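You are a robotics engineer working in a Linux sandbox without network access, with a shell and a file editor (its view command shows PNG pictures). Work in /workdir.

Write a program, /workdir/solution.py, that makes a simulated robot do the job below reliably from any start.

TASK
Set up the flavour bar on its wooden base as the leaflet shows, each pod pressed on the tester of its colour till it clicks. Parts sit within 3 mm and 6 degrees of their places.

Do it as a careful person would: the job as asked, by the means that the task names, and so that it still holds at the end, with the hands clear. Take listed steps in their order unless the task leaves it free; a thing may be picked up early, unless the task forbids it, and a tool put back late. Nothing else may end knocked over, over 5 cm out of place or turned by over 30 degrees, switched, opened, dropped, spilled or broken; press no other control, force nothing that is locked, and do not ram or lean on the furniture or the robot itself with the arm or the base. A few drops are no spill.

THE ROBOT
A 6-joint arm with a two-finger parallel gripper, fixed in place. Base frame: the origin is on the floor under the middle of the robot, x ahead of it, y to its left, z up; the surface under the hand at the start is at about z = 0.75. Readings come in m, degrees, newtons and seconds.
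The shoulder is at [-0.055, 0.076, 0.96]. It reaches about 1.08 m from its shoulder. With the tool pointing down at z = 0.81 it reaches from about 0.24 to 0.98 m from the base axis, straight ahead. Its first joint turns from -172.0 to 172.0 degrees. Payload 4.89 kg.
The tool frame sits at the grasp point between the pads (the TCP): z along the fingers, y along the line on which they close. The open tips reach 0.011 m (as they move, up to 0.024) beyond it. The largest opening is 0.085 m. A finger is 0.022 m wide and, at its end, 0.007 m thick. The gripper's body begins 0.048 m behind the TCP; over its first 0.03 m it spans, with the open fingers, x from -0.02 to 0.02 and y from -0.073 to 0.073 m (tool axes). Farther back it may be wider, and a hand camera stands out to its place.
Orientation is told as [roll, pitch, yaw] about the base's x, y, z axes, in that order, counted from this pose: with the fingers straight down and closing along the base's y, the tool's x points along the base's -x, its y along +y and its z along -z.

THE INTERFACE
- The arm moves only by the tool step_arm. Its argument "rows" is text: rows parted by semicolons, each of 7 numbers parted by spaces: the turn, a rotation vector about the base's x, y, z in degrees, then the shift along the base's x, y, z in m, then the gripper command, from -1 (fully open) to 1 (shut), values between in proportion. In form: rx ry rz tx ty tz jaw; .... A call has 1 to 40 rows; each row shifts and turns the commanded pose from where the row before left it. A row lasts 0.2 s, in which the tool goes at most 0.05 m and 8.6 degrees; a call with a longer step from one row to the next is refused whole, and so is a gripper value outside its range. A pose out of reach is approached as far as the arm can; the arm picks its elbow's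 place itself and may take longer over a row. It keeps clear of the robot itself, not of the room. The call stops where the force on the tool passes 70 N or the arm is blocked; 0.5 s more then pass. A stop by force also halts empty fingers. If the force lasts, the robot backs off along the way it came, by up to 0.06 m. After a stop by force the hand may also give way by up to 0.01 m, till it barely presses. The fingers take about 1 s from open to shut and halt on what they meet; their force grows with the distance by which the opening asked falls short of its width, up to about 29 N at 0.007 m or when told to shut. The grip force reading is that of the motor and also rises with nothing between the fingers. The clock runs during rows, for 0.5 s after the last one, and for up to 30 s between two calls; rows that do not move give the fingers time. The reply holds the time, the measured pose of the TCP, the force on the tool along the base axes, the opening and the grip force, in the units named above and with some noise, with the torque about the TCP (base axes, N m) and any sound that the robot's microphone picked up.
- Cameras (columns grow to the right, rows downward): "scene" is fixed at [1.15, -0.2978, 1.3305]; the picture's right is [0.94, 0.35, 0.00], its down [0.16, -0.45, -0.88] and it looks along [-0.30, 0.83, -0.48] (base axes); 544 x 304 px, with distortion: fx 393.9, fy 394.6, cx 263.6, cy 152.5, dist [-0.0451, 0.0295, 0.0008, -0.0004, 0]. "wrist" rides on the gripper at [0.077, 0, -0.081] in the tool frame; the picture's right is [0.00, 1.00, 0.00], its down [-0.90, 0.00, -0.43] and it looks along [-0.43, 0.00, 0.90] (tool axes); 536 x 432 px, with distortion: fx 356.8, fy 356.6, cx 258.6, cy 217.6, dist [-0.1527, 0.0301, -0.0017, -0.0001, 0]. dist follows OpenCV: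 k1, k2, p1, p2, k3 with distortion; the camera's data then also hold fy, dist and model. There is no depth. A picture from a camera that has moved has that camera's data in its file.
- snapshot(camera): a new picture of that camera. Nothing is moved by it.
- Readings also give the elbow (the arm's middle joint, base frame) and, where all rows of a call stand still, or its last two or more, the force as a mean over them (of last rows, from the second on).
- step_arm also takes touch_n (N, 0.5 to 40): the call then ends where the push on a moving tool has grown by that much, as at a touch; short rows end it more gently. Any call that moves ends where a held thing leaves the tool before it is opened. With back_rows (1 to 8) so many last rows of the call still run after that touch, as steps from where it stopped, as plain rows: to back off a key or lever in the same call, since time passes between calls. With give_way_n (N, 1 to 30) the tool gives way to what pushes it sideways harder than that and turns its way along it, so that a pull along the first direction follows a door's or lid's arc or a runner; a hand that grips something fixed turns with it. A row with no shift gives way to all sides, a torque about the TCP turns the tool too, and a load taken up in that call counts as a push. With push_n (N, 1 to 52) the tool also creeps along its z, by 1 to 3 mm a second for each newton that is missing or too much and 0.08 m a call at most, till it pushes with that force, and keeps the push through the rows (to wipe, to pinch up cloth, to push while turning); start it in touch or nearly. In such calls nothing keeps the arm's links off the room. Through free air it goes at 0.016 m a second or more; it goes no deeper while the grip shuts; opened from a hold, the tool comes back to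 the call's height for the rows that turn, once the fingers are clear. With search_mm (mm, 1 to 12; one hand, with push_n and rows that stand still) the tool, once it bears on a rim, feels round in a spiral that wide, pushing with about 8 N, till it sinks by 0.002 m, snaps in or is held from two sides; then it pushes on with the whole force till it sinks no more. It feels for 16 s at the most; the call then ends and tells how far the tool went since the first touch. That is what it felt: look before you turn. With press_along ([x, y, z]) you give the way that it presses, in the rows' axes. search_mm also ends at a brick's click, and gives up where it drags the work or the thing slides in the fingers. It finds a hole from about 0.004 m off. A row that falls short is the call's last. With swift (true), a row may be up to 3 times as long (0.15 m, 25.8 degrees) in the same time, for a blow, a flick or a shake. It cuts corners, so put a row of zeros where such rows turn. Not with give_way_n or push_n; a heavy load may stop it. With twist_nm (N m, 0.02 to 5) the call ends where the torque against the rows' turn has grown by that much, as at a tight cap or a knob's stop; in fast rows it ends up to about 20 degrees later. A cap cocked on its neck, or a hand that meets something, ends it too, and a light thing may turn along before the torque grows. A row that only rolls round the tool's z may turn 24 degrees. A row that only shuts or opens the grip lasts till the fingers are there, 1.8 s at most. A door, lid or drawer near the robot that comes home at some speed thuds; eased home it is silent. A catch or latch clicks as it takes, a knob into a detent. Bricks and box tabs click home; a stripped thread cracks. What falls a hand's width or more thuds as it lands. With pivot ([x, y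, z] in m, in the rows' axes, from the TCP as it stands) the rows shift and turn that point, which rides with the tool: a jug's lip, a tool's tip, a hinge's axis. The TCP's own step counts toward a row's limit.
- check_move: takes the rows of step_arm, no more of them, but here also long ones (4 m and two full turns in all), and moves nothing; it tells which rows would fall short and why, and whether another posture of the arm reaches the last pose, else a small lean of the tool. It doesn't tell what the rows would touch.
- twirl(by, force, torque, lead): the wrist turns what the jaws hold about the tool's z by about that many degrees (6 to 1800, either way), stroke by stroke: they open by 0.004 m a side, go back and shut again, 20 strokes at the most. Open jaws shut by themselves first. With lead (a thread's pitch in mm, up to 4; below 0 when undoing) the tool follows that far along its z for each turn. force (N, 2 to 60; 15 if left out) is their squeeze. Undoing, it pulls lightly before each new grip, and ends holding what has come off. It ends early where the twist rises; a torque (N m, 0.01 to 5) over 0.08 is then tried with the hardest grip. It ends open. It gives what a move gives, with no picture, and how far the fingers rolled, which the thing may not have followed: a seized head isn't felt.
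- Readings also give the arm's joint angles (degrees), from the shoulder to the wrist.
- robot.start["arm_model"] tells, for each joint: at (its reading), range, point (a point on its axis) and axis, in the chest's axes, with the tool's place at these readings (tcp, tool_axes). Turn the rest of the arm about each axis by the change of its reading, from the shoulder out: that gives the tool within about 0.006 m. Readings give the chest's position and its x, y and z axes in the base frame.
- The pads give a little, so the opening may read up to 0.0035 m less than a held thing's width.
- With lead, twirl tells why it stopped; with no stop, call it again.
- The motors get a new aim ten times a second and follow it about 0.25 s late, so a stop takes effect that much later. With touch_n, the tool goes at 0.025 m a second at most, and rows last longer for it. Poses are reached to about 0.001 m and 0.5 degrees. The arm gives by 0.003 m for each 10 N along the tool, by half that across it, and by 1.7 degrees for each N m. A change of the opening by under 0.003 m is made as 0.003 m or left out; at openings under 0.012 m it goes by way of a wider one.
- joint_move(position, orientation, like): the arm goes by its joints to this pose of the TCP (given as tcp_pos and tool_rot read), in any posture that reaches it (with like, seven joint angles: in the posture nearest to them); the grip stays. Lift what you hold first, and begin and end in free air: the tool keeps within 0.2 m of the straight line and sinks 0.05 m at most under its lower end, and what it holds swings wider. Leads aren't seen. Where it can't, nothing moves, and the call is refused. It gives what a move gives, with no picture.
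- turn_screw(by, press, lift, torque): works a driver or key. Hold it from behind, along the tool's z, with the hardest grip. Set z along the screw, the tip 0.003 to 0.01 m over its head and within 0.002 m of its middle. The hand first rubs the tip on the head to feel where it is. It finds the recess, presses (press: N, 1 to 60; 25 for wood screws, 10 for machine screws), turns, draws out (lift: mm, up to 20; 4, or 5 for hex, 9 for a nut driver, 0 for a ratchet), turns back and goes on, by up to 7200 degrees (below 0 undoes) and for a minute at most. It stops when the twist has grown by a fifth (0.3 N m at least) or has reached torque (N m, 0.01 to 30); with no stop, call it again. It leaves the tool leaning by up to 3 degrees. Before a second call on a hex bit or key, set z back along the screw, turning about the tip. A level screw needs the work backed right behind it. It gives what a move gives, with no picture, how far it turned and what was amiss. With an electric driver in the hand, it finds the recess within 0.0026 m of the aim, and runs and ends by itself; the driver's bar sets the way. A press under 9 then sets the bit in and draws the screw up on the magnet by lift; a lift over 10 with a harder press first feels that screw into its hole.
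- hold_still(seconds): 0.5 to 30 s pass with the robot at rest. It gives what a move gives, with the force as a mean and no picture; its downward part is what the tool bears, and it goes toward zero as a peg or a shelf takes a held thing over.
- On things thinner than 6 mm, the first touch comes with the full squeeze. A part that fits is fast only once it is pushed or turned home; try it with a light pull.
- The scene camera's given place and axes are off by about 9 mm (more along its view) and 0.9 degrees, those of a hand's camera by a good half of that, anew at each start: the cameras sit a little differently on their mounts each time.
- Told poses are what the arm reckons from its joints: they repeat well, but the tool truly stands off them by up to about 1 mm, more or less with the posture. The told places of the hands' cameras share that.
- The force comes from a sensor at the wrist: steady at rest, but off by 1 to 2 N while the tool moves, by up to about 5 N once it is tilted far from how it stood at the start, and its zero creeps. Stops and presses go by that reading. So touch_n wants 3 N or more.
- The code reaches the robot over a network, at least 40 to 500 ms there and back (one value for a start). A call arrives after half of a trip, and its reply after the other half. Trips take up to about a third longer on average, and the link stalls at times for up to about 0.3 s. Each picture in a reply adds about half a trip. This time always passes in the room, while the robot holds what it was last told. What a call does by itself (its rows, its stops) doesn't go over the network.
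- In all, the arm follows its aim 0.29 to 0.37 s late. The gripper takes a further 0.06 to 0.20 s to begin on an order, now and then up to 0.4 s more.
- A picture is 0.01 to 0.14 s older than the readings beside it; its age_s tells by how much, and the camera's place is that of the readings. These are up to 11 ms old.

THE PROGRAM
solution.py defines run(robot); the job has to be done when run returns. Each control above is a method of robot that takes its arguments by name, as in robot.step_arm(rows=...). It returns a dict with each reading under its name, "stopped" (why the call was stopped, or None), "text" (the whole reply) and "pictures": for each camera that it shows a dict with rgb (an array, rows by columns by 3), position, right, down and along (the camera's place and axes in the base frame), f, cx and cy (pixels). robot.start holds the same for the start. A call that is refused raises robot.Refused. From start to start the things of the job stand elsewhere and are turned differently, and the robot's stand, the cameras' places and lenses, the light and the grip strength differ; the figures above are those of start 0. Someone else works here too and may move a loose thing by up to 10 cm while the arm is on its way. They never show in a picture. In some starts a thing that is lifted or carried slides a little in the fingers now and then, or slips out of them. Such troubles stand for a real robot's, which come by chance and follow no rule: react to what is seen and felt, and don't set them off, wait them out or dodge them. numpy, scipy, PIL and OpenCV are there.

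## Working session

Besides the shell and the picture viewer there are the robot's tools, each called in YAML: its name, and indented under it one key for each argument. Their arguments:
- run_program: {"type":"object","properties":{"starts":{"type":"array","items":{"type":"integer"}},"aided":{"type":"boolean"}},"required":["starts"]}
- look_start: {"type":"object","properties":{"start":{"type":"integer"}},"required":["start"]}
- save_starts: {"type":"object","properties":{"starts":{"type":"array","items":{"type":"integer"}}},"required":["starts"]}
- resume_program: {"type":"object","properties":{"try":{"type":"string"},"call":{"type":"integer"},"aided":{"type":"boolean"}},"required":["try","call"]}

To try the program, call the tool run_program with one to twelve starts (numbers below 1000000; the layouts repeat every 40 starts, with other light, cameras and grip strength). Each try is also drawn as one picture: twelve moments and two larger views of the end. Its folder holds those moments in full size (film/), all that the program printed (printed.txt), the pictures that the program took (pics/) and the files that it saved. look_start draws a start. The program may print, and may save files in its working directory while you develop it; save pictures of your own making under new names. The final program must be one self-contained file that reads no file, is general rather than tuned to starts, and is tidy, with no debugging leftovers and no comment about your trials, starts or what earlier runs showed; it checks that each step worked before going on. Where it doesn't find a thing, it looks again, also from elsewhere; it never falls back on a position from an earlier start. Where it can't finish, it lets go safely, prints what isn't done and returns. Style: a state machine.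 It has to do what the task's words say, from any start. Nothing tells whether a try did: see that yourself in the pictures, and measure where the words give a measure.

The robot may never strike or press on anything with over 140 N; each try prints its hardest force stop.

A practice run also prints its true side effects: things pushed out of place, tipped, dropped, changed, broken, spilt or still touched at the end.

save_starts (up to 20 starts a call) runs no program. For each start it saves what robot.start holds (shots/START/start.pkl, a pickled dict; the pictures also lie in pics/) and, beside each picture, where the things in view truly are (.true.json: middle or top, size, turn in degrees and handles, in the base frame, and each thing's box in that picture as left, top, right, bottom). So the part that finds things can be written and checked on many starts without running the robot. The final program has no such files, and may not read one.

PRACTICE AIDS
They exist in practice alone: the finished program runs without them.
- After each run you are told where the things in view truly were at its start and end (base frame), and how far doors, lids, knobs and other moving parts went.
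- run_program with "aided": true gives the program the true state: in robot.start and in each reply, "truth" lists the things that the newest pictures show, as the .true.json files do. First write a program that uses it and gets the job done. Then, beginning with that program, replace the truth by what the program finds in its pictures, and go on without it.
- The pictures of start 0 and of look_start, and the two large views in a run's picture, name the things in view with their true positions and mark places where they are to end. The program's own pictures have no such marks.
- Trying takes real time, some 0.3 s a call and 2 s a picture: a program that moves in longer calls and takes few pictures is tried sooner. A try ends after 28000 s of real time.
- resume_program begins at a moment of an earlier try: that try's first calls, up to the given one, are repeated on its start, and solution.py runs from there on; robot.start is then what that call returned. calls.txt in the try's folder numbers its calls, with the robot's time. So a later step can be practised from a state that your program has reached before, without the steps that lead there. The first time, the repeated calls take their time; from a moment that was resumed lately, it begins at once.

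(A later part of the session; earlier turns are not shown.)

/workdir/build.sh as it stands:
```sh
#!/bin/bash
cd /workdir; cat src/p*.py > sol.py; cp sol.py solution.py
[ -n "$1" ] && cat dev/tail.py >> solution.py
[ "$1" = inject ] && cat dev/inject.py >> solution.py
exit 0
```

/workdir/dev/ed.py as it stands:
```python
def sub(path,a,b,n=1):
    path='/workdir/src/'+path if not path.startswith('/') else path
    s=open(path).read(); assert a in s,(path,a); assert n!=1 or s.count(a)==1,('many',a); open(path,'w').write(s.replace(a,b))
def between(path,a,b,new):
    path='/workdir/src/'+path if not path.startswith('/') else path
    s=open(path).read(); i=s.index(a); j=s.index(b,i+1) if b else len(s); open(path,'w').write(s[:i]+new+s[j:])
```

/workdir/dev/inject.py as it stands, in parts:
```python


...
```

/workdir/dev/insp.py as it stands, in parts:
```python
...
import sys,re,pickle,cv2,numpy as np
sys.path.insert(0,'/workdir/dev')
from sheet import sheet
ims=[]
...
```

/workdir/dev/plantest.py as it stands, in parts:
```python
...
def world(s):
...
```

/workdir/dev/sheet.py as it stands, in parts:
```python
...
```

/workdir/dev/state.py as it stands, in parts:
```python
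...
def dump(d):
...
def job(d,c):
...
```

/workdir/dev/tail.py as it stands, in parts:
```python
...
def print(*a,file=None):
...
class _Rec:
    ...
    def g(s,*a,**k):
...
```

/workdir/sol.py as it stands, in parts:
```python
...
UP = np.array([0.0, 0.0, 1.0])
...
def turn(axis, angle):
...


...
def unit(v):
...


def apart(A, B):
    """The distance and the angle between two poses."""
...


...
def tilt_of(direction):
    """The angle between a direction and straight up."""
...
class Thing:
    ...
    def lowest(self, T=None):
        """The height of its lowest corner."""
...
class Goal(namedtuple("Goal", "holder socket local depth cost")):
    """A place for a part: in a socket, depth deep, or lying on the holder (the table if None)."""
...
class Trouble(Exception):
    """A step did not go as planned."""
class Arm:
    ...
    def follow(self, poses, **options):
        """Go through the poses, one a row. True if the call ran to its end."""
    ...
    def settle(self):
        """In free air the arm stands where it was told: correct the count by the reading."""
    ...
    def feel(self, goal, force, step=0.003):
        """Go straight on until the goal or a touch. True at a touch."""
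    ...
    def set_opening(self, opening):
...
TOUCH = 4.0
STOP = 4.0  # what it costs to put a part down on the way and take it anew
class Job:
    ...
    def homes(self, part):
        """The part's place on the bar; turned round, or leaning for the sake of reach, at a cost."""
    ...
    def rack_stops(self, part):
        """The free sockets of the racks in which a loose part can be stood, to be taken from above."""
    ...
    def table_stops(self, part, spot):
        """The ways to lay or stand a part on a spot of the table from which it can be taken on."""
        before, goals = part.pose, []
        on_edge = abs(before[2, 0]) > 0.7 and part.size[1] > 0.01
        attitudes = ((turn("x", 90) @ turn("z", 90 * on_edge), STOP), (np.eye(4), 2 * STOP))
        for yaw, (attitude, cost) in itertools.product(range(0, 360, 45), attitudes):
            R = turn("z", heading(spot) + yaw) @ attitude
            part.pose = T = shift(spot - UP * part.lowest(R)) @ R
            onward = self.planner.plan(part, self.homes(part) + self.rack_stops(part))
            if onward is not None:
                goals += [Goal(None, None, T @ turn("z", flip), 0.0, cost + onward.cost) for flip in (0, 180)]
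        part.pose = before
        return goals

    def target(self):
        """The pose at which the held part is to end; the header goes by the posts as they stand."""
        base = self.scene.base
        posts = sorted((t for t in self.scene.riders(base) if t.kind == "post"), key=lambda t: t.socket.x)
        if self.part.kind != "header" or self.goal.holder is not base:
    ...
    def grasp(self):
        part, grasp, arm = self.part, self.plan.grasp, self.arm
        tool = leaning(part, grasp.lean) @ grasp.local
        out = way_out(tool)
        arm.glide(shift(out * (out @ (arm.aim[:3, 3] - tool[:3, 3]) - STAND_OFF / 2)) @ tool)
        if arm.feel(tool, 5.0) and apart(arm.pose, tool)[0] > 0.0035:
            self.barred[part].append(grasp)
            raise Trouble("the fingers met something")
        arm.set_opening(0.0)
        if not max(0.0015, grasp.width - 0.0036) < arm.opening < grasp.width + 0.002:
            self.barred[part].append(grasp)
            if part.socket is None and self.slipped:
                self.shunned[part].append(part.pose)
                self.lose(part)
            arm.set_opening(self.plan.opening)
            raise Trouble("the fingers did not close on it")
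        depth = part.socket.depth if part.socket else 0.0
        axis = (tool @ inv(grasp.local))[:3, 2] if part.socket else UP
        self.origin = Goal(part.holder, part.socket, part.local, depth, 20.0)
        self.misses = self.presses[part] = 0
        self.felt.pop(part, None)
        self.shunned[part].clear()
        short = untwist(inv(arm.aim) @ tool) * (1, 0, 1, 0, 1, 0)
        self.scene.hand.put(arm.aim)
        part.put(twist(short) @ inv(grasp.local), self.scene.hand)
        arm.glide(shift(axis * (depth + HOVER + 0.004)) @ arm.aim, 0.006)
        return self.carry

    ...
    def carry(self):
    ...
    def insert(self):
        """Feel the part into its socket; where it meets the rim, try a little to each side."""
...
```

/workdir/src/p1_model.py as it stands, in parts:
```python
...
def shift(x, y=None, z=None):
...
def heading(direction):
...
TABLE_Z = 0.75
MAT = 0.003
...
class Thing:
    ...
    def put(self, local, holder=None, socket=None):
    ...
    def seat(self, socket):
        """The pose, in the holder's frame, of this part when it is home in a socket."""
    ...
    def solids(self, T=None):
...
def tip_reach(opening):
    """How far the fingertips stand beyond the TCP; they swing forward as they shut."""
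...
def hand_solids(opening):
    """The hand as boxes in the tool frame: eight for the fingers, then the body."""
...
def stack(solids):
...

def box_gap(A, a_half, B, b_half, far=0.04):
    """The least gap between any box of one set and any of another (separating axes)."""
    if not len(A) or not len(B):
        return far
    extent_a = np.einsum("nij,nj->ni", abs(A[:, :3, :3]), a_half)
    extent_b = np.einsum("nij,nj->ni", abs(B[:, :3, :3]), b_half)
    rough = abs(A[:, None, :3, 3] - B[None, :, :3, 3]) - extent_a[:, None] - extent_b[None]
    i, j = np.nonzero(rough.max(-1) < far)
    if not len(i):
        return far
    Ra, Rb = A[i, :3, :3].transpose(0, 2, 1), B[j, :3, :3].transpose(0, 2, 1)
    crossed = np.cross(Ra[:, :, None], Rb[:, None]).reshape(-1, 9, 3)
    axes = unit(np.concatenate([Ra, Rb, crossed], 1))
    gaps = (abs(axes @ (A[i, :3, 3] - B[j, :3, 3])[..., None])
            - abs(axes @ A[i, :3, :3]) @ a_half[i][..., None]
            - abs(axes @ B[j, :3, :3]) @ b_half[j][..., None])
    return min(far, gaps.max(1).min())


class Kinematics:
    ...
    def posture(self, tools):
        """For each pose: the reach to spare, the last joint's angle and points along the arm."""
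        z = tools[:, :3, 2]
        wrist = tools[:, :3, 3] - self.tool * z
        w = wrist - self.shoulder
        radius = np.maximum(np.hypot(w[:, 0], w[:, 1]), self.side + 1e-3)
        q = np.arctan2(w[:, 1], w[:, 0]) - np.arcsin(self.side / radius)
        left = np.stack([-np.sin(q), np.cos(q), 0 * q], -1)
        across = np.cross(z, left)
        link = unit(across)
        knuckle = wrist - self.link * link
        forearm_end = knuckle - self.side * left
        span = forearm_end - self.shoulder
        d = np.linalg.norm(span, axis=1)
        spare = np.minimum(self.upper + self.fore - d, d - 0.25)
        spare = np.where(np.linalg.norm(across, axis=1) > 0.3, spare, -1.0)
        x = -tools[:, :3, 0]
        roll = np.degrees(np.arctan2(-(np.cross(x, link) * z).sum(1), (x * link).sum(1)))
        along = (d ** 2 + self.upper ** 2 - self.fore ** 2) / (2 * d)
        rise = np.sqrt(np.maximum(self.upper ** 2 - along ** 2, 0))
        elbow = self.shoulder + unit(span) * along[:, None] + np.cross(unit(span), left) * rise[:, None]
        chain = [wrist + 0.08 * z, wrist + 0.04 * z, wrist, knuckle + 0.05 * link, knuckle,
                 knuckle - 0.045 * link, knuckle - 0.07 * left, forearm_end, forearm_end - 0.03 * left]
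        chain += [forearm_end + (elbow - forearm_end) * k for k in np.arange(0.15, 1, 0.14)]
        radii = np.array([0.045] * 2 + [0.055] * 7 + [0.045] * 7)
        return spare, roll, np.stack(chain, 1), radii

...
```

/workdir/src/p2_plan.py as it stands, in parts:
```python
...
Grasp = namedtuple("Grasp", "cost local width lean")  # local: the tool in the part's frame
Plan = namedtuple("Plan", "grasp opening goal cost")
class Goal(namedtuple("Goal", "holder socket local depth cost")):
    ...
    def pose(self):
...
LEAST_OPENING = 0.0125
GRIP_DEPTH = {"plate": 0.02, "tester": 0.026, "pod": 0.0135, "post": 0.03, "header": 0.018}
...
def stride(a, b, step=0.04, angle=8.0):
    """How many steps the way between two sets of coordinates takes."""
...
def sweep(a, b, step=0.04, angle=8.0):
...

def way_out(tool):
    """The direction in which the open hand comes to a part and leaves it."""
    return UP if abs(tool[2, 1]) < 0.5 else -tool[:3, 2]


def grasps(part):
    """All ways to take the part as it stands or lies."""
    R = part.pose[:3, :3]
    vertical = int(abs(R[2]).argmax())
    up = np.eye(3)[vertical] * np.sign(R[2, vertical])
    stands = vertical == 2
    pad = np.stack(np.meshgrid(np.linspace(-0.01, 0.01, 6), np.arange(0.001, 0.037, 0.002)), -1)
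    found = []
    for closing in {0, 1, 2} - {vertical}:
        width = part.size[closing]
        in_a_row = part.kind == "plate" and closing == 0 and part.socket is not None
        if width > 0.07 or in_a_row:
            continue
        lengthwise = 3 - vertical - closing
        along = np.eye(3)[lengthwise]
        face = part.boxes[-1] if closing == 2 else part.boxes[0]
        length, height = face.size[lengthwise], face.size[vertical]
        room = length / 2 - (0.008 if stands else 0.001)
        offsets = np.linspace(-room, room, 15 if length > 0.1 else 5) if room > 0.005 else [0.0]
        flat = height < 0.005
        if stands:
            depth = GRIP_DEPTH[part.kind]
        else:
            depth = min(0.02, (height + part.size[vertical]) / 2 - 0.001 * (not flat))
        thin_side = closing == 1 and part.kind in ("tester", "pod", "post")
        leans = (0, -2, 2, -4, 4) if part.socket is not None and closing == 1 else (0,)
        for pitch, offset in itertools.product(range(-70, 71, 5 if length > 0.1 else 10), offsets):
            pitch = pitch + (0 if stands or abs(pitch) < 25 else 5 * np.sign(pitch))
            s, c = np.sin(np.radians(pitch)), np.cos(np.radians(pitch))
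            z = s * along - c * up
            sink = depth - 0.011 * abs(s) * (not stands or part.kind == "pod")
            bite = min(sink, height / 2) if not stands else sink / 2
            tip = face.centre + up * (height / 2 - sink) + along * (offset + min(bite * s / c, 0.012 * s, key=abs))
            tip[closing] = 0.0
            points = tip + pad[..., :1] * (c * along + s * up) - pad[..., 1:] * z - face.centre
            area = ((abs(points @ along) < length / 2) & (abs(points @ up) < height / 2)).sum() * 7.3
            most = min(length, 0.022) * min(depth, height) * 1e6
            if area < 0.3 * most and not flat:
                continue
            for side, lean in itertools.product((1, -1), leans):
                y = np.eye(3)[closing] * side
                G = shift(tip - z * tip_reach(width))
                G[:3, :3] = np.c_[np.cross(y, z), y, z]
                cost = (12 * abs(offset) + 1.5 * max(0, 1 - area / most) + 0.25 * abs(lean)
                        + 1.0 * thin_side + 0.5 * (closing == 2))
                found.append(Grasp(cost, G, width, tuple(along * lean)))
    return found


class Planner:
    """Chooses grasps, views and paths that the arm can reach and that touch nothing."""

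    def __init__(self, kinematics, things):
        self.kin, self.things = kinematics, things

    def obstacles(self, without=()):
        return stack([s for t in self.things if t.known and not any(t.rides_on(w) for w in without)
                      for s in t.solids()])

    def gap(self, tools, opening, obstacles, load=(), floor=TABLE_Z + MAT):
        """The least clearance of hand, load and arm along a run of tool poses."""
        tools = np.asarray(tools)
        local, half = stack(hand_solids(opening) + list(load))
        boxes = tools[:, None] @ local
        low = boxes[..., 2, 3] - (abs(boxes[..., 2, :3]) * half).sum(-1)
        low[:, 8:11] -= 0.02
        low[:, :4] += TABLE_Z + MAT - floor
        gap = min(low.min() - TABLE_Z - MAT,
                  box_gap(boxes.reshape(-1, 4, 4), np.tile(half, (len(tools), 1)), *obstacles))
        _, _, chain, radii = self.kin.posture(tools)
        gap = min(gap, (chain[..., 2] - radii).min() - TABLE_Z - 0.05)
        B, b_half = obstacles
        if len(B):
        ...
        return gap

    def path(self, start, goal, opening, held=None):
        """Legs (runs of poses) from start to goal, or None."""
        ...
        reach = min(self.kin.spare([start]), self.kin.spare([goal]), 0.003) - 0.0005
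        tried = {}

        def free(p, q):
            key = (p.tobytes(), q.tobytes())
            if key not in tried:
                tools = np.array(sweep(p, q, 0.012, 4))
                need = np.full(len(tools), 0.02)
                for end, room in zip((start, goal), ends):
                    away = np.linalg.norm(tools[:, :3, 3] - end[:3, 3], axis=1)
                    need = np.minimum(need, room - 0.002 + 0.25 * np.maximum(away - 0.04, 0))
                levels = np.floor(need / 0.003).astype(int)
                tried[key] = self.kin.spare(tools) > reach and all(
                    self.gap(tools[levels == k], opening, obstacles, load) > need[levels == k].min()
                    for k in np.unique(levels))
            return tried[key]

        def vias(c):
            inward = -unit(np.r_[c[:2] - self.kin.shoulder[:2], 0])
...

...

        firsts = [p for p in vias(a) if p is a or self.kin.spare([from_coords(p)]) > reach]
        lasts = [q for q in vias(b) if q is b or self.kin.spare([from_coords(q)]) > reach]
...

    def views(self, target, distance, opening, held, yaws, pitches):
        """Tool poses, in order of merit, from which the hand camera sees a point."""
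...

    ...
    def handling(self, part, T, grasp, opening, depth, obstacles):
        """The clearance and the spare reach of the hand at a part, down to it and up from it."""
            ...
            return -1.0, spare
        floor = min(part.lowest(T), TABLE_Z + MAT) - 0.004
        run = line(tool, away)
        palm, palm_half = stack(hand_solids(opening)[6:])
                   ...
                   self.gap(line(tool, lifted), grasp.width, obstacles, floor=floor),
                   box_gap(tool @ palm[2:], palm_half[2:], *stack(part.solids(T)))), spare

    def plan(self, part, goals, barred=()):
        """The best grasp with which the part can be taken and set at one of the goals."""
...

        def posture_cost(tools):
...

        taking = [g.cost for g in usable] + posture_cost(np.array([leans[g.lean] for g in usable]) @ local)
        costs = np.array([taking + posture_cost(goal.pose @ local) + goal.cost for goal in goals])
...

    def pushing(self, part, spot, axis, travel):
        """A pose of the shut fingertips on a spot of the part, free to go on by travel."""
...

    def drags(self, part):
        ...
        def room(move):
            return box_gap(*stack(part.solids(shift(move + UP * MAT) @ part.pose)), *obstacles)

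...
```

```bash
cd /workdir; python3 dev/recsum.py runs/015_start{3,5,7,9,13,14} 2>&1 | cut -c1-260
```

```text
3 menthol plate: slip [50]S6(z49,t1) I55 P4:17/0 moved I58 P4:17/10 JUDG nosock I55 P4:16/10 moved [179]S7(z43,t23) I38 notseen [208]S5(z43,t23)sock JUDG nosock I40 notseen [276]S8(z43,t23) I44 notseen [305]S4(z43,t23)sock JUDG it does not go hom 
3 cherry plate: slip [98]S1(z29,t90) I70 DRAG [151]S1(z29,t90) I77 P44:41/45T NOGRIP I40 notseen LOST I82 P44:6/10T NOGRIP [338]S1(z29,t90) I79 DRAG 
3 vanilla tester: slip [521]S0(z33,t90) I88 P13:35/55 JUDG 
3 post: slip [921]S610(z84,t0) I46 notseen P18:0/0 JUDG [956]S2(z60,t66) I76 P18:20/5T I98 P18:44/45 JUDG 
3 header: slip [1030]S2(z21,t71) I99 DRAG [1048]S1(z21,t71) I98 DRAG NOROOM I99 {DRAG NOROOM I98 }* DRAG [1087]S1(z21,t71) I97 DRAG [1105]S2(z21,t72) {I99 DRAG NOROOM }* 
5 menthol plate: slip [57]S3(z2,t90) I96 P40:2/0T I95 P40:55/35 NOGRIP [170]S5(z2,t90) I75 P40:45/45 NOGRIP [188]S7(z2,t90) I50 P40:42/45 NOGRIP LOST [231]S2(z2,t90) I96 P40:54/35 NOGRIP 
5 cherry plate: slip [115]S3(z17,t54) I91 P40:9/45R P4:10/9 JUDG 
5 tobacco tester: slip [265]S3(z33,t90) I77 P13:43/46 JUDG 
5 tobacco pod: slip [429]S1(z6,t90) I85 P24:45/45 JUDG JUDG 
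5 post: slip [529]S567(z84,t0) I41 notseen P18:0/1 JUDG [573]S442(z85,t1) I50 notseen [584]S1(z56,t69) I83 P18:17/60 JUDG 
5 header: slip [639]S1(z23,t90) I93 P60:36/90 REACH REACH REACH I95 P60:31/90 REACH REACH REACH 
7 menthol plate: slip [51]S3(z5,t90) I68 P40:6/0T NOGRIP I98 P40:2/0T left [137]S1(z2,t90) I91 P40:44/45 NOGRIP [167]S5(z2,t90) I82 P40:56/35 NOGRIP [203]S16(z2,t90) I43 notseen [276]S9(z2,t90) I69 P40:54/35 NOGRIP [312]S1(z2,t90) I97 P40:2/0T I98 P40:44/45 NO
7 vanilla plate: slip [86]S1(z23,t90) {I90 DRAG }* I83 DRAG [238]S1(z5,t90) I81 DRAG [256]S3(z5,t90) I69 P44:7/10T NOGRIP I84 P44:2/0T I91 P40:44/45 NOGRIP [378]S6(z2,t90) I57 P40:40/35 moved 
7 vanilla tester: left [439]S1(z9,t90) I93 P24:15/0T I76 P24:55/35 JUDG 
7 cherry tester: slip [479]S0(z15,t90) I75 P13:1/0T {I0 NOWAY }* I97 NOWAY 
7 tobacco pod: slip [543]S2(z9,t90) I68 P24:10/10T left [564]S1(z6,t90) I86 P24:48/45 JUDG JUDG 
7 post: slip [763]S4(z27,t78) I60 P14:12/5T moved [779]S1(z27,t78) I64 P14:13/5T NOGRIP I67 P14:14/5T moved [813]S1(z27,t78) I63 P18:21/60 moved [833]S8(z27,t78) I59 P14:23/5T NOGRIP I54 P14:25/5T NOGRIP [877]S7(z27,t78) I65 P18:13/70 moved [897]S1(z27,t78) I6
7 header: slip [944]S345(z51,t0) I68 P60:19/0T NOGRIP [964]S23(z51,t0)sock P4:5/6 moved nosock [981]S146(z51,t0) I76 DRAG [999]S1(z51,t0) I95 P4:5/6 JUDG 
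9 tobacco plate: slip [33]S1(z20,t90) I95 P4:45/46 JUDG 
9 menthol plate: slip [75]S1(z5,t90) I81 P40:1/0T I96 P40:45/45 NOGRIP [147]S7(z2,t90) I51 P40:35/35 NOGRIP LOST [190]S1(z2,t90) I94 P40:45/45 NOGRIP [208]S8(z2,t90) I55 P40:34/35 NOGRIP 
9 menthol tester: slip [260]S6(z15,t90) I44 notseen [307]S2(z15,t90) I78 P13:20/70R P24:0/1 JUDG 
9 vanilla pod: slip [458]S0(z34,t90) I78 P24:9/10T I74 P24:56/35 JUDG JUDG 
9 post: slip [554]S18(z20,t99) I51 P14:50/51 moved P18:0/1 JUDG [586]S19(z20,t99) I42 notseen [597]S14(z20,t99) I54 P14:52/41 NOGRIP [615]S4(z20,t99) I60 P14:42/61 NOGRIP [633]S290(z86,t1)sock P18:1/1 moved nosock [650]S1(z9,t91) I80 P18:45/45 JUDG 
9 header: slip [698]S223(z34,t90) I75 P60:9/87 NOGRIP [716]S54(z34,t90) I68 P60:39/87 met I71 P60:38/20T NOGRIP [746]S1(z20,t86) I94 P60:7/87 NOWAY NOWAY NOWAY I93 P60:6/87 NOWAY NOWAY JUDG 
13 menthol plate: slip [51]S2(z14,t125) I82 P40:35/0T I80 P40:44/45 NOGRIP [160]S6(z2,t90) I42 notseen LOST I88 P40:45/45 NOGRIP LOST 
13 vanilla plate: slip [90]S2(z5,t90) I73 P44:4/0T NOGRIP [140]S3(z5,t90) I74 P44:7/0T NOGRIP I85 P44:5/0T I79 P40:45/45 NOGRIP [228]S6(z2,t90) I67 P44:20/0T I87 P40:45/45 NOGRIP [303]S6(z2,t90) I69 P40:46/45 NOGRIP [327]S9(z2,t90) I73 P40:45/45R NOGRIP 
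13 vanilla tester: slip [403]S1(z27,t90) I66 DRAG [439]S2(z27,t90) I73 DRAG [457]S2(z27,t90) I76 P24:43/45 JUDG 
13 tobacco pod: slip [499]S4(z20,t0) I60 DRAG NOROOM I57 DRAG NOROOM I62 P24:2/0 JUDG JUDG 
13 post: slip [697]S2(z9,t89) I94 P18:44/45 sticks sticks sticks P18:0/0 JUDG I93 P18:44/45 JUDG 
13 header: slip [810]S3(z57,t12) I62 DRAG NOROOM I64 DRAG NOROOM I66 {DRAG NOROOM I84 }* DRAG NOROOM I81 DRAG NOROOM I79 DRAG NOROOM I82 DRAG NOROOM 
14 tobacco plate: slip [33]S0(z22,t180) I93 {DRAG NOROOM I94 }* DRAG NOROOM I95 DRAG NOROOM I94 DRAG NOROOM I95 DRAG NOROOM I93 DRAG NOROOM I90 DRAG NOROOM 
14 menthol plate: slip [62]S1(z25,t0) I93 P4:1/1 JUDG 
14 cherry tester: slip [295]S1(z9,t90) I84 DRAG [313]S3(z9,t86) I78 DRAG [331]S1(z8,t87) I86 DRAG [349]S3(z6,t90) I88 DRAG [367]S1(z6,t90) I88 P24:45/45 JUDG 
14 tobacco pod: slip [465]S0(z39,t89) I77 DRAG I66 DRAG [608]S1(z9,t90) I87 P24:2/0T I85 P24:55/35 left [644]S1(z6,t90) I89 P24:55/35 JUDG JUDG 
14 post: slip [694]S4(z34,t90) I83 P14:14/10T moved P18:0/1 JUDG [728]S579(z34,t90) I54 DRAG NOROOM I53 DRAG NOROOM I52 DRAG NOROOM I54 DRAG NOROOM I51 DRAG NOROOM I55 DRAG NOROOM I52 DRAG NOROOM 
```

```bash
cd /workdir; export OMP_NUM_THREADS=1; grep -h "^calls" runs/015_start*/trace.txt; (nohup python3 dev/state.py runs/015_start14 runs/015_start13 > /tmp/dump.log 2>&1 &) ; python3 dev/insp.py runs/015_start{3,5,7,9,13,14}
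```

```text
calls 880 pics 274 cpu 828 clock 2017.1
calls 797 pics 244 cpu 413 clock 1749.4
calls 1133 pics 291 cpu 851 clock 2651.6
calls 697 pics 197 cpu 181 clock 1687.0
calls 1045 pics 344 cpu 648 clock 2533.8
calls 804 pics 244 cpu 251 clock 1701.8
```

View /workdir/v/a.png

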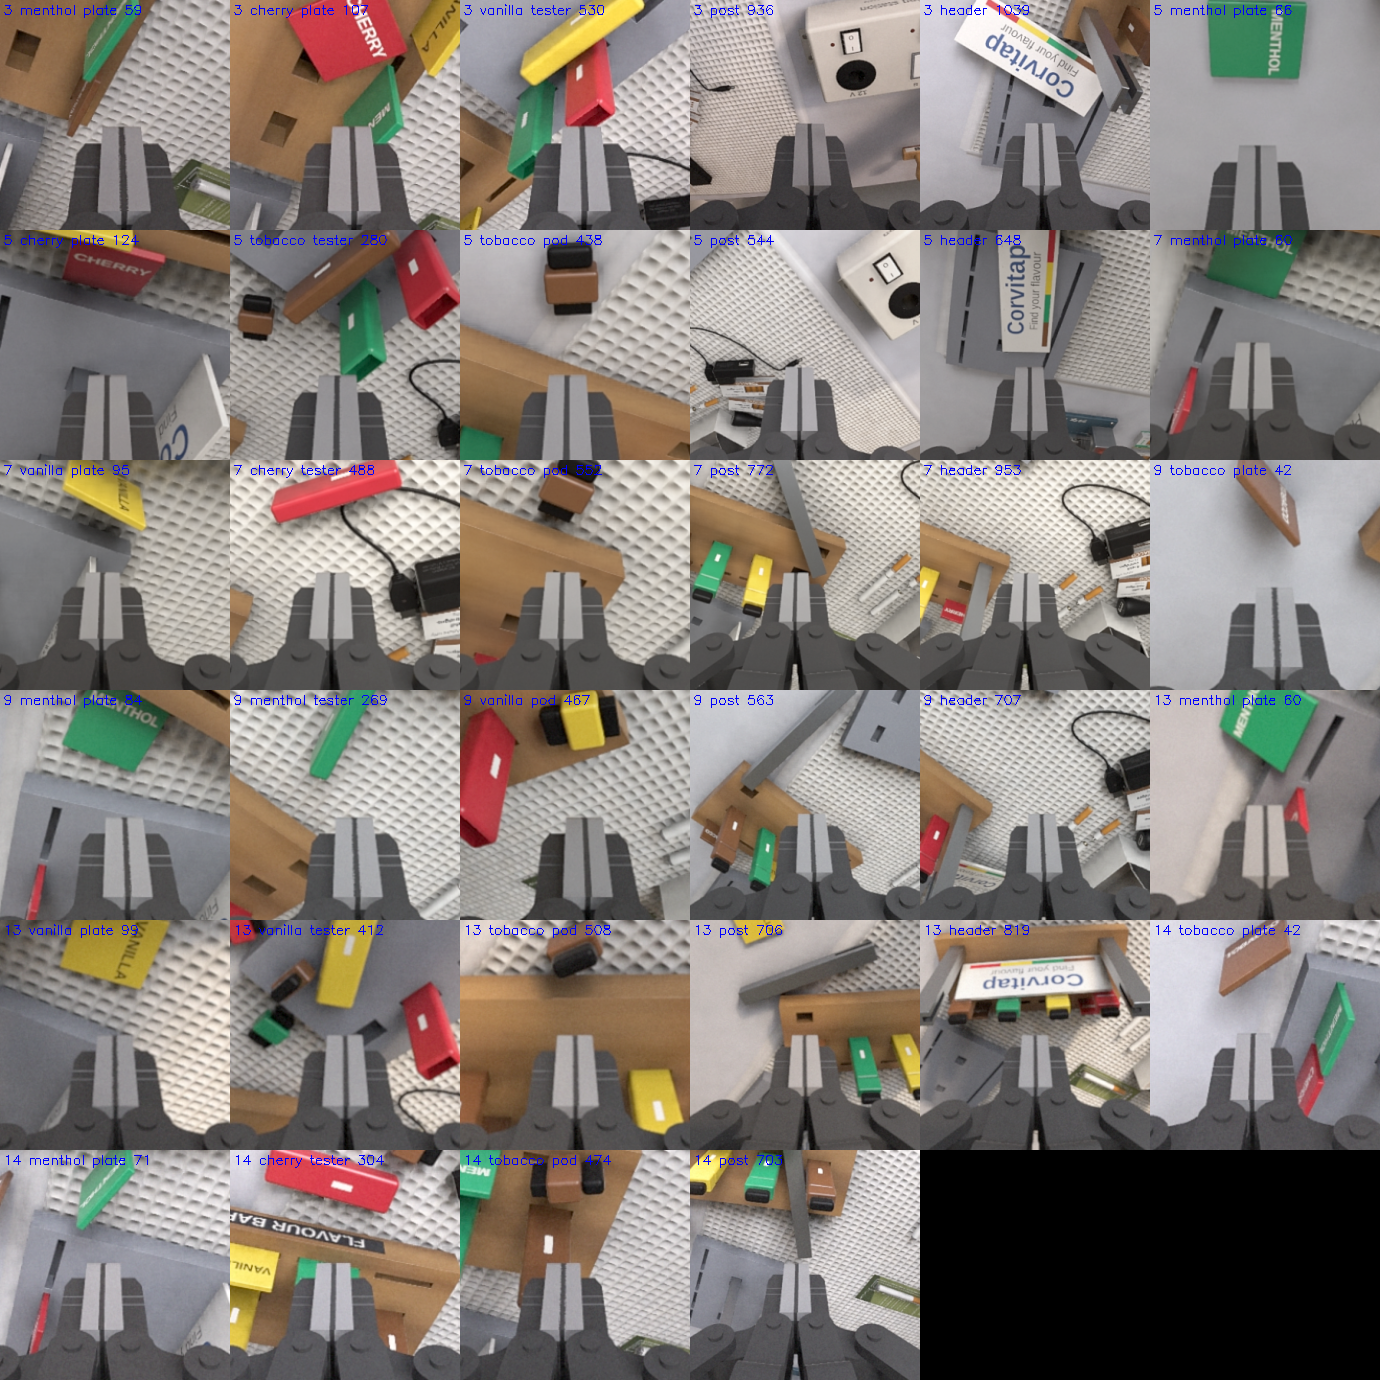

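```bash
cd /workdir; cat > /tmp/e1.py <<'E'
import sys; sys.path.insert(0,'/workdir/dev')
from ed import *
sub('p1_model.py','''        spare = np.minimum(self.upper + self.fore - d, d - 0.25)
        spare = np.where(np.linalg.norm(across, axis=1) > 0.3, spare, -1.0)
''','''        sideways = (z * left).sum(1)  # the wrist folds onto itself one way, and loses a freedom the other
        spare = np.min([self.upper + self.fore - d, d - 0.25, 0.2 * (0.83 + sideways), 0.2 * (0.96 - sideways)], 0)
''')
between('p2_plan.py','def grasps(part):','class Planner:','''def grasps(part):
    """All ways to take the part as it stands or lies."""
    R = part.pose[:3, :3]
    vertical = int(abs(R[2]).argmax())
    up = np.eye(3)[vertical] * np.sign(R[2, vertical])
    stands = vertical == 2
    pad = np.stack(np.meshgrid(np.linspace(-0.01, 0.01, 11), np.arange(0.001, 0.037, 0.002)), -1)
    found = []
    for closing in {0, 1, 2} - {vertical}:
        width = part.size[closing]
        in_a_row = part.kind == "plate" and closing == 0 and part.socket is not None
        if width > 0.07 or in_a_row:
            continue
        lengthwise = 3 - vertical - closing
        along = np.eye(3)[lengthwise]
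        face = part.boxes[-1] if closing == 2 else part.boxes[0]
        length, height = face.size[lengthwise], face.size[vertical]
        room = length / 2 - (0.008 if stands else 0.001)
        offsets = np.linspace(-room, room, 15 if length > 0.1 else 5) if room > 0.005 else [0.0]
        full = GRIP_DEPTH[part.kind] if stands else min(0.02, (height + part.size[vertical]) / 2 - 0.001)
        if lies_flat(part):
            depths = [0.001]
        else:
            depths = [full] if part.socket else [full, full - 0.002, 0.6 * full]
        thin_side = closing == 1 and part.kind in ("tester", "pod", "post")
        leans = (0, -2, 2, -4, 4) if part.socket is not None and closing == 1 else (0,)
        for depth, pitch, offset in itertools.product(depths, range(-70, 71, 5 if length > 0.1 else 10), offsets):
            pitch = pitch + (0 if stands or abs(pitch) < 25 else 5 * np.sign(pitch))
            s, c = np.sin(np.radians(pitch)), np.cos(np.radians(pitch))
            z = s * along - c * up
            sink = depth - 0.011 * abs(s) * (not stands or part.kind == "pod")
            bite = min(sink, height / 2) if not stands else sink / 2
            tip = face.centre + up * (height / 2 - sink) + along * (offset + min(bite * s / c, 0.012 * s, key=abs))
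            tip[closing] = 0.0
            points = tip + pad[..., :1] * (c * along + s * up) - pad[..., 1:] * z - face.centre
            area = ((abs(points @ along) < length / 2) & (abs(points @ up) < height / 2)).sum() * 4.0
            most = min(length, 0.022) * min(full, height) * 1e6
            if area < 0.3 * most and not lies_flat(part):
                continue
            for side, lean in itertools.product((1, -1), leans):
                y = np.eye(3)[closing] * side
                G = shift(tip - z * tip_reach(width))
                G[:3, :3] = np.c_[np.cross(y, z), y, z]
                cost = (12 * abs(offset) + 1.5 * max(0, 1 - area / most) + 0.25 * abs(lean) + 4 * (1 - depth / depths[0])
                        + 1.0 * thin_side + 0.5 * (closing == 2))
                found.append(Grasp(cost, G, width, tuple(along * lean)))
    return found


def wander(a, b, free):
    """A winding route between two sets of coordinates, grown in free steps from either end, or None."""
    random = np.random.default_rng(0)
    trees = [[a]], [[b]]
    for k in range(500):
        own, other = trees[k % 2], trees[1 - k % 2]
        aim = a + (b - a) * random.random(6)
        aim = aim * np.r_[1, 1, 1, [random.random()] * 2, 1] + random.normal((0, 0, 0.08, 0, 0, 0), (0.1, 0.1, 0.1, 15, 15, 35))
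        route = min(own, key=lambda r: stride(r[-1], aim))
        step = route[-1] + (aim - route[-1]) * min(1.0, random.uniform(0.5, 3) / stride(route[-1], aim))
        if free(route[-1], step):
            own.append(route + [step])
            back = min(other, key=lambda r: stride(r[-1], step))
            if free(step, back[-1]):
                whole = own[-1] + back[::-1]
                route = [0]
                while route[-1] < len(whole) - 1:
                    i = route[-1]
                    route.append(next(j for j in range(len(whole) - 1, i, -1) if j == i + 1 or free(whole[i], whole[j])))
                return [whole[i] for i in route][::-1 if k % 2 else 1]
    return None


''')
sub('p2_plan.py','''def way_out(tool):''','''def lies_flat(part):
    return part.size[1] < 0.005 and abs(part.pose[2, :3]).argmax() == 1


def way_out(tool):''')
between('p2_plan.py','        tried = {}\n','        def vias(c):','''        tried = {}

        def free(p, q, wanted=0.02):
            key = (p.tobytes(), q.tobytes(), wanted)
            if key not in tried:
                tools = np.array(sweep(p, q, 0.012, 4))
                need = np.full(len(tools), wanted)
                for end, room in zip((start, goal), ends):
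                    away = np.linalg.norm(tools[:, :3, 3] - end[:3, 3], axis=1)
                    need = np.minimum(need, room - 0.002 + 12.5 * wanted * np.maximum(away - 0.04, 0))
                levels = np.floor(need / 0.003).astype(int)
                tried[key] = self.kin.spare(tools) > reach and all(
                    self.gap(tools[levels == k], opening, obstacles, load) > need[levels == k].min()
                    for k in np.unique(levels))
            return tried[key]

''')
between('p2_plan.py','        firsts = [p for p in vias(a)','    def views(self','''        if not free(a, b):
            firsts = [p for p in vias(a) if p is a or free(a, p)]
            lasts = [q for q in vias(b) if q is b or free(q, b)]
            routes = sorted(([a, p, q, b] for p in firsts for q in lasts), key=length)
            route = next((r for r in routes[:150] + routes[150::12] if free(r[1], r[2])), None)
            route = route or wander(a, b, lambda p, q: free(p, q, 0.012))
        else:
            route = [a, b]
        return route and [sweep(p, q) for p, q in zip(route, route[1:]) if p is not q]

''')
E
python3 /tmp/e1.py; ./build.sh debug; export OMP_NUM_THREADS=1; time python3 dev/plantest.py 0 6 8 21 25 31 33
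```

```text
0 41s tpod:19/70(6) |mpod:10/0T(10) 54/35(4) |cpod:10/10T(14) 54/35R(10) 0/0(2) |ppos:20/19(3) |hhea:25/25(4) 
6 47s tpla:10/10F(3) |tpod:0/0T(14) 54/35R(10) 10/10(3) |vpod:10/10T(10) 54/35(4) |cpod:10/10T(9) 54/35(4) |hhea:15/14F(5) 
8 23s vpod:0/0T(9) 54/35(4) |cpod:10/10T(10) 54/35(4) |hhea:25/25(3) 
21 33s tpla:10/10F(4) |tpod:0/0T(9) 54/35(4) |mpod:0/0T(9) 54/35(4) |cpod:0/0T(8) 54/35(4) |hhea:30/29(4) 
25 37s tpla:10/10F(3) |mpla:10/10F(3) |vpla:4/0(3) |tpod:9/0T(15) 54/35R(10) 10/10(3) |cpod:0/0T(9) 54/35(4) |hhea:35/35F(8) 
31 23s vpla:4/0(3) |tpod:0/0T(9) 54/35(4) |cpod:0/0T(10) 54/35(4) |hhea:30/29F(6) 
33 33s tpla:10/10F(3) |tpod:0/0T(10) 54/35(5) |mpod:0/0T(9) 54/35(4) |cpod:10/10T(10) 54/35(4) |hhea:10/10F(5) 
real	3m57.229s
user	3m55.296s
sys	0m0.083s
```

```bash
cd /workdir; for r in 016_start5 017_start5; do echo == $r; awk '/^# ---- development wrapper/{f=1} f' runs/$r/solution.py | tail -32 | cut -c1-220; cat runs/$r/printed.txt | cut -c1-200 | head -30; done 2>&1 | tail -75
```

```text
== 016_start5
{'name': 'menthol plate', 'centre': [0.413, 0.336, 0.752], 'size': [0.04, 0.004, 0.044], 'yaw': 129.0, 'tilt': 90, 'foot_top_z': [0.75, 0.754]}
tilt 0 [(np.float64(-0.5), 1.2), (np.float64(-0.6), 3.3), (np.float64(-0.6), 6.1)]
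tilt 15 [(np.float64(-0.6), 0.8), (np.float64(-0.7), 2.3), (np.float64(-0.8), 7.4)]
tilt 30 [(np.float64(-1.0), 0.7), (np.float64(-1.1), 2.2), (np.float64(-1.0), 4.9)]
tilt 45 [(np.float64(-1.3), 1.2), (np.float64(-1.3), 2.7), (np.float64(-1.4), 5.4)]
Traceback (most recent call last):
  File "solution.py", line 2054, in run
    arm.glide(shift(0,0,0.03)@T,0.04); arm.glide(shift(0,0,0.008)@T); f0=arm.reply['contact_force'][2]; arm.feel(shift(0,0,-0.012)@T,4.0); out=[]
                                       ~~~~~~~~~^^^^^^^^^^^^^^^^^^^^
  File "solution.py", line 1457, in glide
    self.travel([line(self.aim, goal, step)])
    ~~~~~~~~~~~^^^^^^^^^^^^^^^^^^^^^^^^^^^^^^
  File "solution.py", line 1451, in travel
    raise Trouble(self.reply["stopped"] or "a pose was out of reach")
<run_path>.Trouble: a pose was out of reach
== 017_start5
{'name': 'menthol plate', 'centre': [0.413, 0.336, 0.752], 'size': [0.04, 0.004, 0.044], 'yaw': 129.0, 'tilt': 90, 'foot_top_z': [0.75, 0.754]}
grasp 45 0.001 wide 0.0398 z -1.1 grip 39.9 -> 39.9 [-3.3, 3.0, 4.8] None
grasp 35 0.001 wide 0.0398 z -1.0 grip 39.9 -> 39.9 [-3.1, 3.2, 7.9] None
grasp 25 0.001 wide 0.0398 z -0.9 grip 39.9 -> 39.9 [-2.1, 1.9, 8.0] None
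grasp 20 0 wide 0.0398 z -0.7 grip 39.9 -> 39.9 [-2.8, 0.5, 7.4] None
grasp 30 0 wide 0.0398 z -0.9 grip 39.9 -> 39.9 [-1.7, 2.7, 5.1] None
grasp 45 0.0025 wide 0.0398 z -1.1 grip 39.9 -> 39.9 [-3.5, 1.9, 9.2] None
{'name': 'menthol plate', 'centre': [0.414, 0.341, 0.752], 'size': [0.04, 0.004, 0.044], 'yaw': 127.0, 'tilt': 90, 'foot_top_z': [0.75, 0.754]}
{'stopped': None, 'text': "would fall short: row 8, 9, 10, 11, 12, 13, 14, 15, 16, 17, 18, 19, 20, 21, 22 (row 8: the arm would meet the robot's body; short by 0.0 m and 8.0 degrees; no clear posture 
0.42 0.77 [30, 30, 0]
0.42 0.9 [40, 35, 0]
0.42 1.02 [55, 55, 0]
0.5 0.77 [55, 55, 0]
0.5 0.9 [75, 75, 0]
0.5 1.02 [90, 90, 0]
0.58 0.77 [75, 75, 0]
0.58 0.9 [85, 85, 0]
0.58 1.02 [100, 100, 0]
0.66 0.77 [90, 90, 0]
0.66 0.9 [95, 95, 0]
0.66 1.02 [None, None, 0]
0.74 0.77 [100, 100, 0]
0.74 0.9 [None, None, 0]
0.74 1.02 [None, None, 0]
```

```bash
cd /workdir; cat > /tmp/e2.py <<'E'
import sys; sys.path.insert(0,'/workdir/dev')
from ed import *
sub('p6_job.py','''        if arm.feel(tool, 5.0) and apart(arm.pose, tool)[0] > 0.0035:
            self.barred[part].append(grasp)
            raise Trouble("the fingers met something")
        arm.set_opening(0.0)
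''','''        flat = lies_flat(part)  # then the fingertips have to be right down on what it lies on
        touched = arm.feel(shift(-0.008 * flat * UP) @ tool, TOUCH + 1)
        if touched and out @ (arm.pose[:3, 3] - tool[:3, 3]) > 0.0035:
            self.barred[part].append(grasp)
            raise Trouble("the fingers met something")
        if touched and flat:
            arm.follow([shift(-0.0012 * UP) @ arm.aim])
        arm.set_opening(0.0)
        if flat:
            arm.aim = arm.pose
''')
sub('p6_job.py','''        part.pose = before
        return goals
''','''        part.pose = before
        face = before[:3, 1] * np.sign(before[2, 1])
        tipped = turn(unit(np.cross(face, UP + 1e-6)), max(0.0, tilt_of(face) - 40)) @ shift(-before[:3, 3]) @ before
        for R in (turn("z", yaw) @ tipped for yaw in range(0, 360, 30)):
            goals.append(Goal(None, None, shift(spot - UP * part.lowest(R)) @ R, 0.0, 5 * STOP))
        return goals
''')
sub('p6_job.py','''"""The ways to lay or stand a part on a spot of the table from which it can be taken on."""''','''"""The ways to lay or stand a part on a spot of the table, to be taken on; lastly aslant, to settle."""''')
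E
python3 /tmp/e2.py; ./build.sh debug
cat > dev/planbench.py <<'E'
"""planbench.py RUN.. : plans for each distinct loose pose at which the run chose a grasp"""
from state import *
import sol as S,time
from plantest import carry
for d in sys.argv[1:]:
    d,_,only=d.partition(':'); seen=[]
    for c in dump(d):
        if c['state']!='choose_grasp' or (only and str(c['call']) not in only.split(',')): continue
        j=job(d,c); p=j.part
        if p.socket is not None or any(n==c['part'] and S.apart(T,p.pose)[0]<0.004 for n,T in seen): continue
        if p.kind=='pod' and p.lowest()<0.7555 and not only: continue
        seen.append((c['part'],p.pose)); s='%s[%d] %s low%.0f up%s'%(d.split('start')[1],c['call'],p.name,(p.lowest()-0.75)*1e3,np.round(p.pose[2,:3],1)); out=[]; t0=time.time()
        carry(j,p,out); print(s,'%.0fs'%(time.time()-t0),*[o.split(':')[1] for o in out],flush=True)
E
export OMP_NUM_THREADS=1; timeout 560 python3 dev/planbench.py runs/015_start{3,5,9}
```

```text
3[60] menthol plate low26 up[-0.1 -0.3  1. ] 0s
3[108] cherry plate low25 up[-0. -1.  0.] 5s 3/0T(12) 45/45F(8) 
3[120] menthol plate low17 up[0.2 0.3 0.9] 0s
3[161] cherry plate low24 up[ 0.1  1.  -0. ] 5s 6/10T(12) 44/45(5) 
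3[175] menthol plate low17 up[-0.2 -0.3  0.9] 0s
3[348] cherry plate low25 up[-0.1 -1.   0. ] 6s 7/10T(12) 45/45F(8) 
3[531] vanilla tester low22 up[ 1.  0. -0.] 1s 35/55(7) 
3[978] post low21 up[-0.  -0.9  0.4] 8s 19/4T(8) 45/44(3) 
3[998] post low-2 up[ 0. -1.  0.] 0s 44/44(3) 
3[1040] header low-2 up[-0.1 -0.9  0.4] 286s 25/25T(23) 22/22T(23) 22/22T(23) 22/22T(23) LOOP
5[67] menthol plate low-1 up[ 0. -1.  0.] 8s 2/0T(10) 54/34(7) 
5[125] cherry plate low2 up[ 0.  -0.8  0.6] 1s 8/45F(7) 
5[162] menthol plate low-1 up[ 0. -1.  0.] 1s 44/45F(8) 
5[198] menthol plate low-2 up[0.3 1.  0.1] 0s 41/45(5) 
5[281] tobacco tester low20 up[-1.  0.  0.] 1s 43/45(6) 
5[606] post low22 up[-0.2 -0.9  0.3] 1s 19/55(5) 
5[649] header low18 up[-0.   1.   0.1] 4s 11/86F(14) 
9[43] tobacco plate low1 up[ 1. -0.  0.] 1s 44/45F(7) 
9[85] menthol plate low4 up[-0.  1.  0.] 3s 0/0T(10) 45/44(5) 
9[139] menthol plate low1 up[-0.  1.  0.] 0s 44/44(5) 
9[157] menthol plate low-1 up[ 0.1 -0.9  0.3] 0s 24/45(4) 
9[317] menthol tester low4 up[1. 0. 0.] 1s 19/69R(9) 0/0(0) 
9[468] vanilla pod low27 up[-0.  1.  0.] 18s 1/0T(10) 54/34(4) 
9[564] post low6 up[-1.  -0.2 -0.2] 0s 49/50(5) 
9[607] post low22 up[0.9 0.3 0. ] 0s 43/50(5) 
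9[625] post low12 up[ 0.9  0.5 -0. ] 1s 41/60(5) 
9[666] post low1 up[-0.1  1.   0. ] 1s 45/44(4) 
9[708] header low-2 up[-0.  -1.   0.2] 2s 14/86(10) 
9[726] header low1 up[0.3 0.7 0.6] 3s 40/87F(15) 
9[756] header low3 up[-0.2  1.   0.1] 2s 5/86F(15) 
```

```bash
cd /workdir; cat > /tmp/e3.py <<'E'
import sys; sys.path.insert(0,'/workdir/dev')
from ed import *
between('p1_model.py','def box_gap(','    extent_a =','''def box_gaps(A, a_half, B, b_half, far=0.04):
    """For each box of one set, the least gap to any box of another (by separating axes)."""
    least = np.full(len(A), far)
''')
sub('p1_model.py','''    if not len(i):
        return far
''','')
sub('p1_model.py','''    return min(far, gaps.max(1).min())
''','''    np.minimum.at(least, i, gaps.max(1))
    return least
''')
between('p2_plan.py','    def gap(self','    def path(self','''    def gaps(self, tools, opening, obstacles, load=(), floor=TABLE_Z + MAT):
        """The clearance of hand, load and arm at each of the tool poses; the fingertips may go down to floor."""
        tools = np.asarray(tools)
        local, half = stack(hand_solids(opening) + list(load))
        boxes = tools[:, None] @ local
        low = boxes[..., 2, 3] - (abs(boxes[..., 2, :3]) * half).sum(-1) - TABLE_Z - MAT
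        low[:, 8:11] -= 0.02
        low[:, :4] += TABLE_Z + MAT - floor
        near = box_gaps(boxes.reshape(-1, 4, 4), np.tile(half, (len(tools), 1)), *obstacles).reshape(low.shape)
        _, _, chain, radii = self.kin.posture(tools)
        B, b_half = obstacles
        inside = (chain[:, :, None, None] - B[:, None, :3, 3]) @ B[:, :3, :3]
        distance = np.linalg.norm(np.maximum(abs(inside[..., 0, :]) - b_half, 0), axis=-1).min(-1, initial=1.0)
        return np.c_[low, near, np.minimum(distance, chain[..., 2] - TABLE_Z - 0.05) - radii].min(1)

    def gap(self, tools, opening, obstacles, load=(), floor=TABLE_Z + MAT):
        return self.gaps(tools, opening, obstacles, load, floor).min()

''')
sub('p2_plan.py','''box_gap(tool @ palm[2:], palm_half[2:], *stack(part.solids(T)))), spare''','''box_gaps(tool @ palm[2:], palm_half[2:], *stack(part.solids(T))).min()), spare''')
sub('p2_plan.py','''return box_gap(*stack(part.solids(shift(move + UP * MAT) @ part.pose)), *obstacles)''','''return box_gaps(*stack(part.solids(shift(move + UP * MAT) @ part.pose)), *obstacles).min()''')
between('p2_plan.py','        taking = [g.cost for g in usable]','    def pushing(self','''        def blocked(tools, chosen, T):
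            """A quick test of many grasps at once."""
            result, widths = ~chosen, np.array([g.width for g in usable])
            for width in set(widths[chosen]):
                k = chosen & (widths == width)
                result[k] = self.gaps(tools[k], opening_for(width), obstacles, floor=floor_under(part, T)) < 0.001
            return result

        tools = np.array([leans[g.lean] for g in usable]) @ local
        taking = [g.cost for g in usable] + posture_cost(tools)
        taking[blocked(tools, np.isfinite(taking), part.pose)] = np.inf
        costs = np.array([taking + posture_cost(goal.pose @ local) + goal.cost for goal in goals])
        best, best_cost, picks, shut, failures = None, np.inf, {}, {}, Counter()
        for j, k in zip(*np.unravel_index(np.argsort(costs, axis=None), costs.shape)):
            if costs[j, k] >= best_cost:
                break
            grasp, goal = usable[k], goals[j]
            failures[j] += 1
            if failures[j] == 4:
                shut[j] = blocked(goal.pose @ local, costs[j] < best_cost, goal.pose)
            if j in shut and shut[j][k]:
                continue
            for wide in (True, False):
                opening = opening_for(grasp.width, wide)
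                if (k, wide) not in picks:
                    picks[k, wide] = self.handling(part, leans[grasp.lean], grasp, opening, depth, obstacles)
                gap, spare = picks[k, wide]
                if gap > 0.001:
                    gap, spare = np.minimum((gap, spare), self.handling(
                        part, goal.pose, grasp, opening, goal.depth, obstacles))
                cost = costs[j, k] + 0.4 * (not wide) + 400 * max(0, 0.005 - gap) + 200 * max(0, 0.01 - spare)
                if gap > 0.001 and cost < best_cost:
                    best, best_cost = Plan(grasp, opening, goal, cost), cost
        return best

''')
sub('p2_plan.py','''        floor = min(part.lowest(T), TABLE_Z + MAT) - 0.004
''','''        floor = floor_under(part, T)
''')
sub('p2_plan.py','''def way_out(tool):''','''def opening_for(width, wide=False):
    return max(width + (0.012 if wide else 0.006), LEAST_OPENING)


def floor_under(part, T):
    return min(part.lowest(T), TABLE_Z + MAT) - 0.004


def way_out(tool):''')
sub('p2_plan.py','failures','tested',0)
E
python3 /tmp/e3.py; ./build.sh debug; grep -n "box_gap(" src/*.py dev/*.py | head
cat > dev/flathead.py <<'E'
from plantest import *
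for s in map(int,sys.argv[1:]):
    j=world(s); t0=time.time()
    for p in j.scene.parts[:-1]: h,sk=j.places[p]; p.put(p.seat(sk),h,sk)
    p=j.part=j.scene.parts[-1]; c=j.scene.base.pose[:3,3]*(1,1,0); spot=c-0.24*unit(c)+UP*TABLE_Z; out=[]
    for yaw in range(0,360,45):
        Rr=turn('z',heading(spot)+yaw)@turn('x',90); p.put(shift(spot-UP*p.lowest(Rr))@Rr)
        r=j.planner.plan(p,j.homes(p)+j.rack_stops(p)); out.append('-' if r is None else '%.0f%s'%(r.cost,'' if r.goal.holder is j.scene.base else 'R'))
    B=j.scene.base.pose; print(s,'%.0fs'%(time.time()-t0),'r%.2f'%np.hypot(*B[:2,3]),'yaw%.0f'%((heading(B[:,1])-heading(c)+180)%360-180),*out,flush=True)
E
export OMP_NUM_THREADS=1; time python3 dev/plantest.py 0 25; cd dev; timeout 400 python3 flathead.py $(seq 0 13)
```

```text
dev/sol_v1.py:203:def box_gap(A, a_half, B, b_half, far=0.04):
dev/sol_v1.py:409:                  box_gap(boxes.reshape(-1, 4, 4), np.tile(half, (len(tools), 1)), *obstacles))
dev/sol_v1.py:502:                   box_gap(tool @ palm[2:], palm_half[2:], *stack(part.solids(T)))), spare
dev/sol_v1.py:563:            return box_gap(*stack(part.solids(shift(move + UP * MAT) @ part.pose)), *obstacles)
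dev/sol_v1.py:1284:        return [g for g in goals if box_gap(*stack(part.solids(shift(UP * 0.008) @ g.pose)), *obstacles) > 0.006]
dev/sol_v2.py:212:def box_gap(A, a_half, B, b_half, far=0.04):
dev/sol_v2.py:419:                  box_gap(boxes.reshape(-1, 4, 4), np.tile(half, (len(tools), 1)), *obstacles))
dev/sol_v2.py:512:                   box_gap(tool @ palm[2:], palm_half[2:], *stack(part.solids(T)))), spare
dev/sol_v2.py:573:            return box_gap(*stack(part.solids(shift(move + UP * MAT) @ part.pose)), *obstacles)
dev/t1.py:18:        print([round(1e3*box_gap(B[k:k+1],half[k:k+1],*ob)) for k in range(len(B))], (1e3*(B[:,2,3]-(abs(B[:,2,:3])*half).sum(-1)-0.753)).round())Traceback (most recent call last):
  File "/workdir/dev/plantest.py", line 46, in <module>
    if p.known: carry(j,p,out)
                ~~~~~^^^^^^^^^
  File "/workdir/dev/plantest.py", line 26, in carry
    r=pl.plan(p,j.homes(p)+j.rack_stops(p))
  File "/workdir/sol.py", line 571, in plan
    taking[blocked(tools, np.isfinite(taking), part.pose)] = np.inf
           ~~~~~~~^^^^^^^^^^^^^^^^^^^^^^^^^^^^^^^^^^^^^^^
  File "/workdir/sol.py", line 566, in blocked
    result[k] = self.gaps(tools[k], opening_for(width), obstacles, floor=floor_under(part, T)) < 0.001
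                ~~~~~~~~~^^^^^^^^^^^^^^^^^^^^^^^^^^^^^^^^^^^^^^^^^^^^^^^^^^^^^^^^^^^^^^^^^^^^^
  File "/workdir/sol.py", line 452, in gaps
    near = box_gaps(boxes.reshape(-1, 4, 4), np.tile(half, (len(tools), 1)), *obstacles).reshape(low.shape)
           ~~~~~~~~^^^^^^^^^^^^^^^^^^^^^^^^^^^^^^^^^^^^^^^^^^^^^^^^^^^^^^^^^^^^^^^^^^^^^
  File "/workdir/sol.py", line 225, in box_gaps
    np.minimum.at(least, i, gaps.max(1))
    ~~~~~~~~~~~~~^^^^^^^^^^^^^^^^^^^^^^^
ValueError: array is not broadcastable to correct shape

real	0m0.576s
user	0m0.465s
sys	0m0.064s
Traceback (most recent call last):
  File "/workdir/dev/flathead.py", line 8, in <module>
    r=j.planner.plan(p,j.homes(p)+j.rack_stops(p)); out.append('-' if r is None else '%.0f%s'%(r.cost,'' if r.goal.holder is j.scene.base else 'R'))
  File "/workdir/sol.py", line 571, in plan
    taking[blocked(tools, np.isfinite(taking), part.pose)] = np.inf
           ~~~~~~~^^^^^^^^^^^^^^^^^^^^^^^^^^^^^^^^^^^^^^^
  File "/workdir/sol.py", line 566, in blocked
    result[k] = self.gaps(tools[k], opening_for(width), obstacles, floor=floor_under(part, T)) < 0.001
                ~~~~~~~~~^^^^^^^^^^^^^^^^^^^^^^^^^^^^^^^^^^^^^^^^^^^^^^^^^^^^^^^^^^^^^^^^^^^^^
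  File "/workdir/sol.py", line 452, in gaps
    near = box_gaps(boxes.reshape(-1, 4, 4), np.tile(half, (len(tools), 1)), *obstacles).reshape(low.shape)
           ~~~~~~~~^^^^^^^^^^^^^^^^^^^^^^^^^^^^^^^^^^^^^^^^^^^^^^^^^^^^^^^^^^^^^^^^^^^^^
  File "/workdir/sol.py", line 225, in box_gaps
    np.minimum.at(least, i, gaps.max(1))
    ~~~~~~~~~~~~~^^^^^^^^^^^^^^^^^^^^^^^
ValueError: array is not broadcastable to correct shape
```

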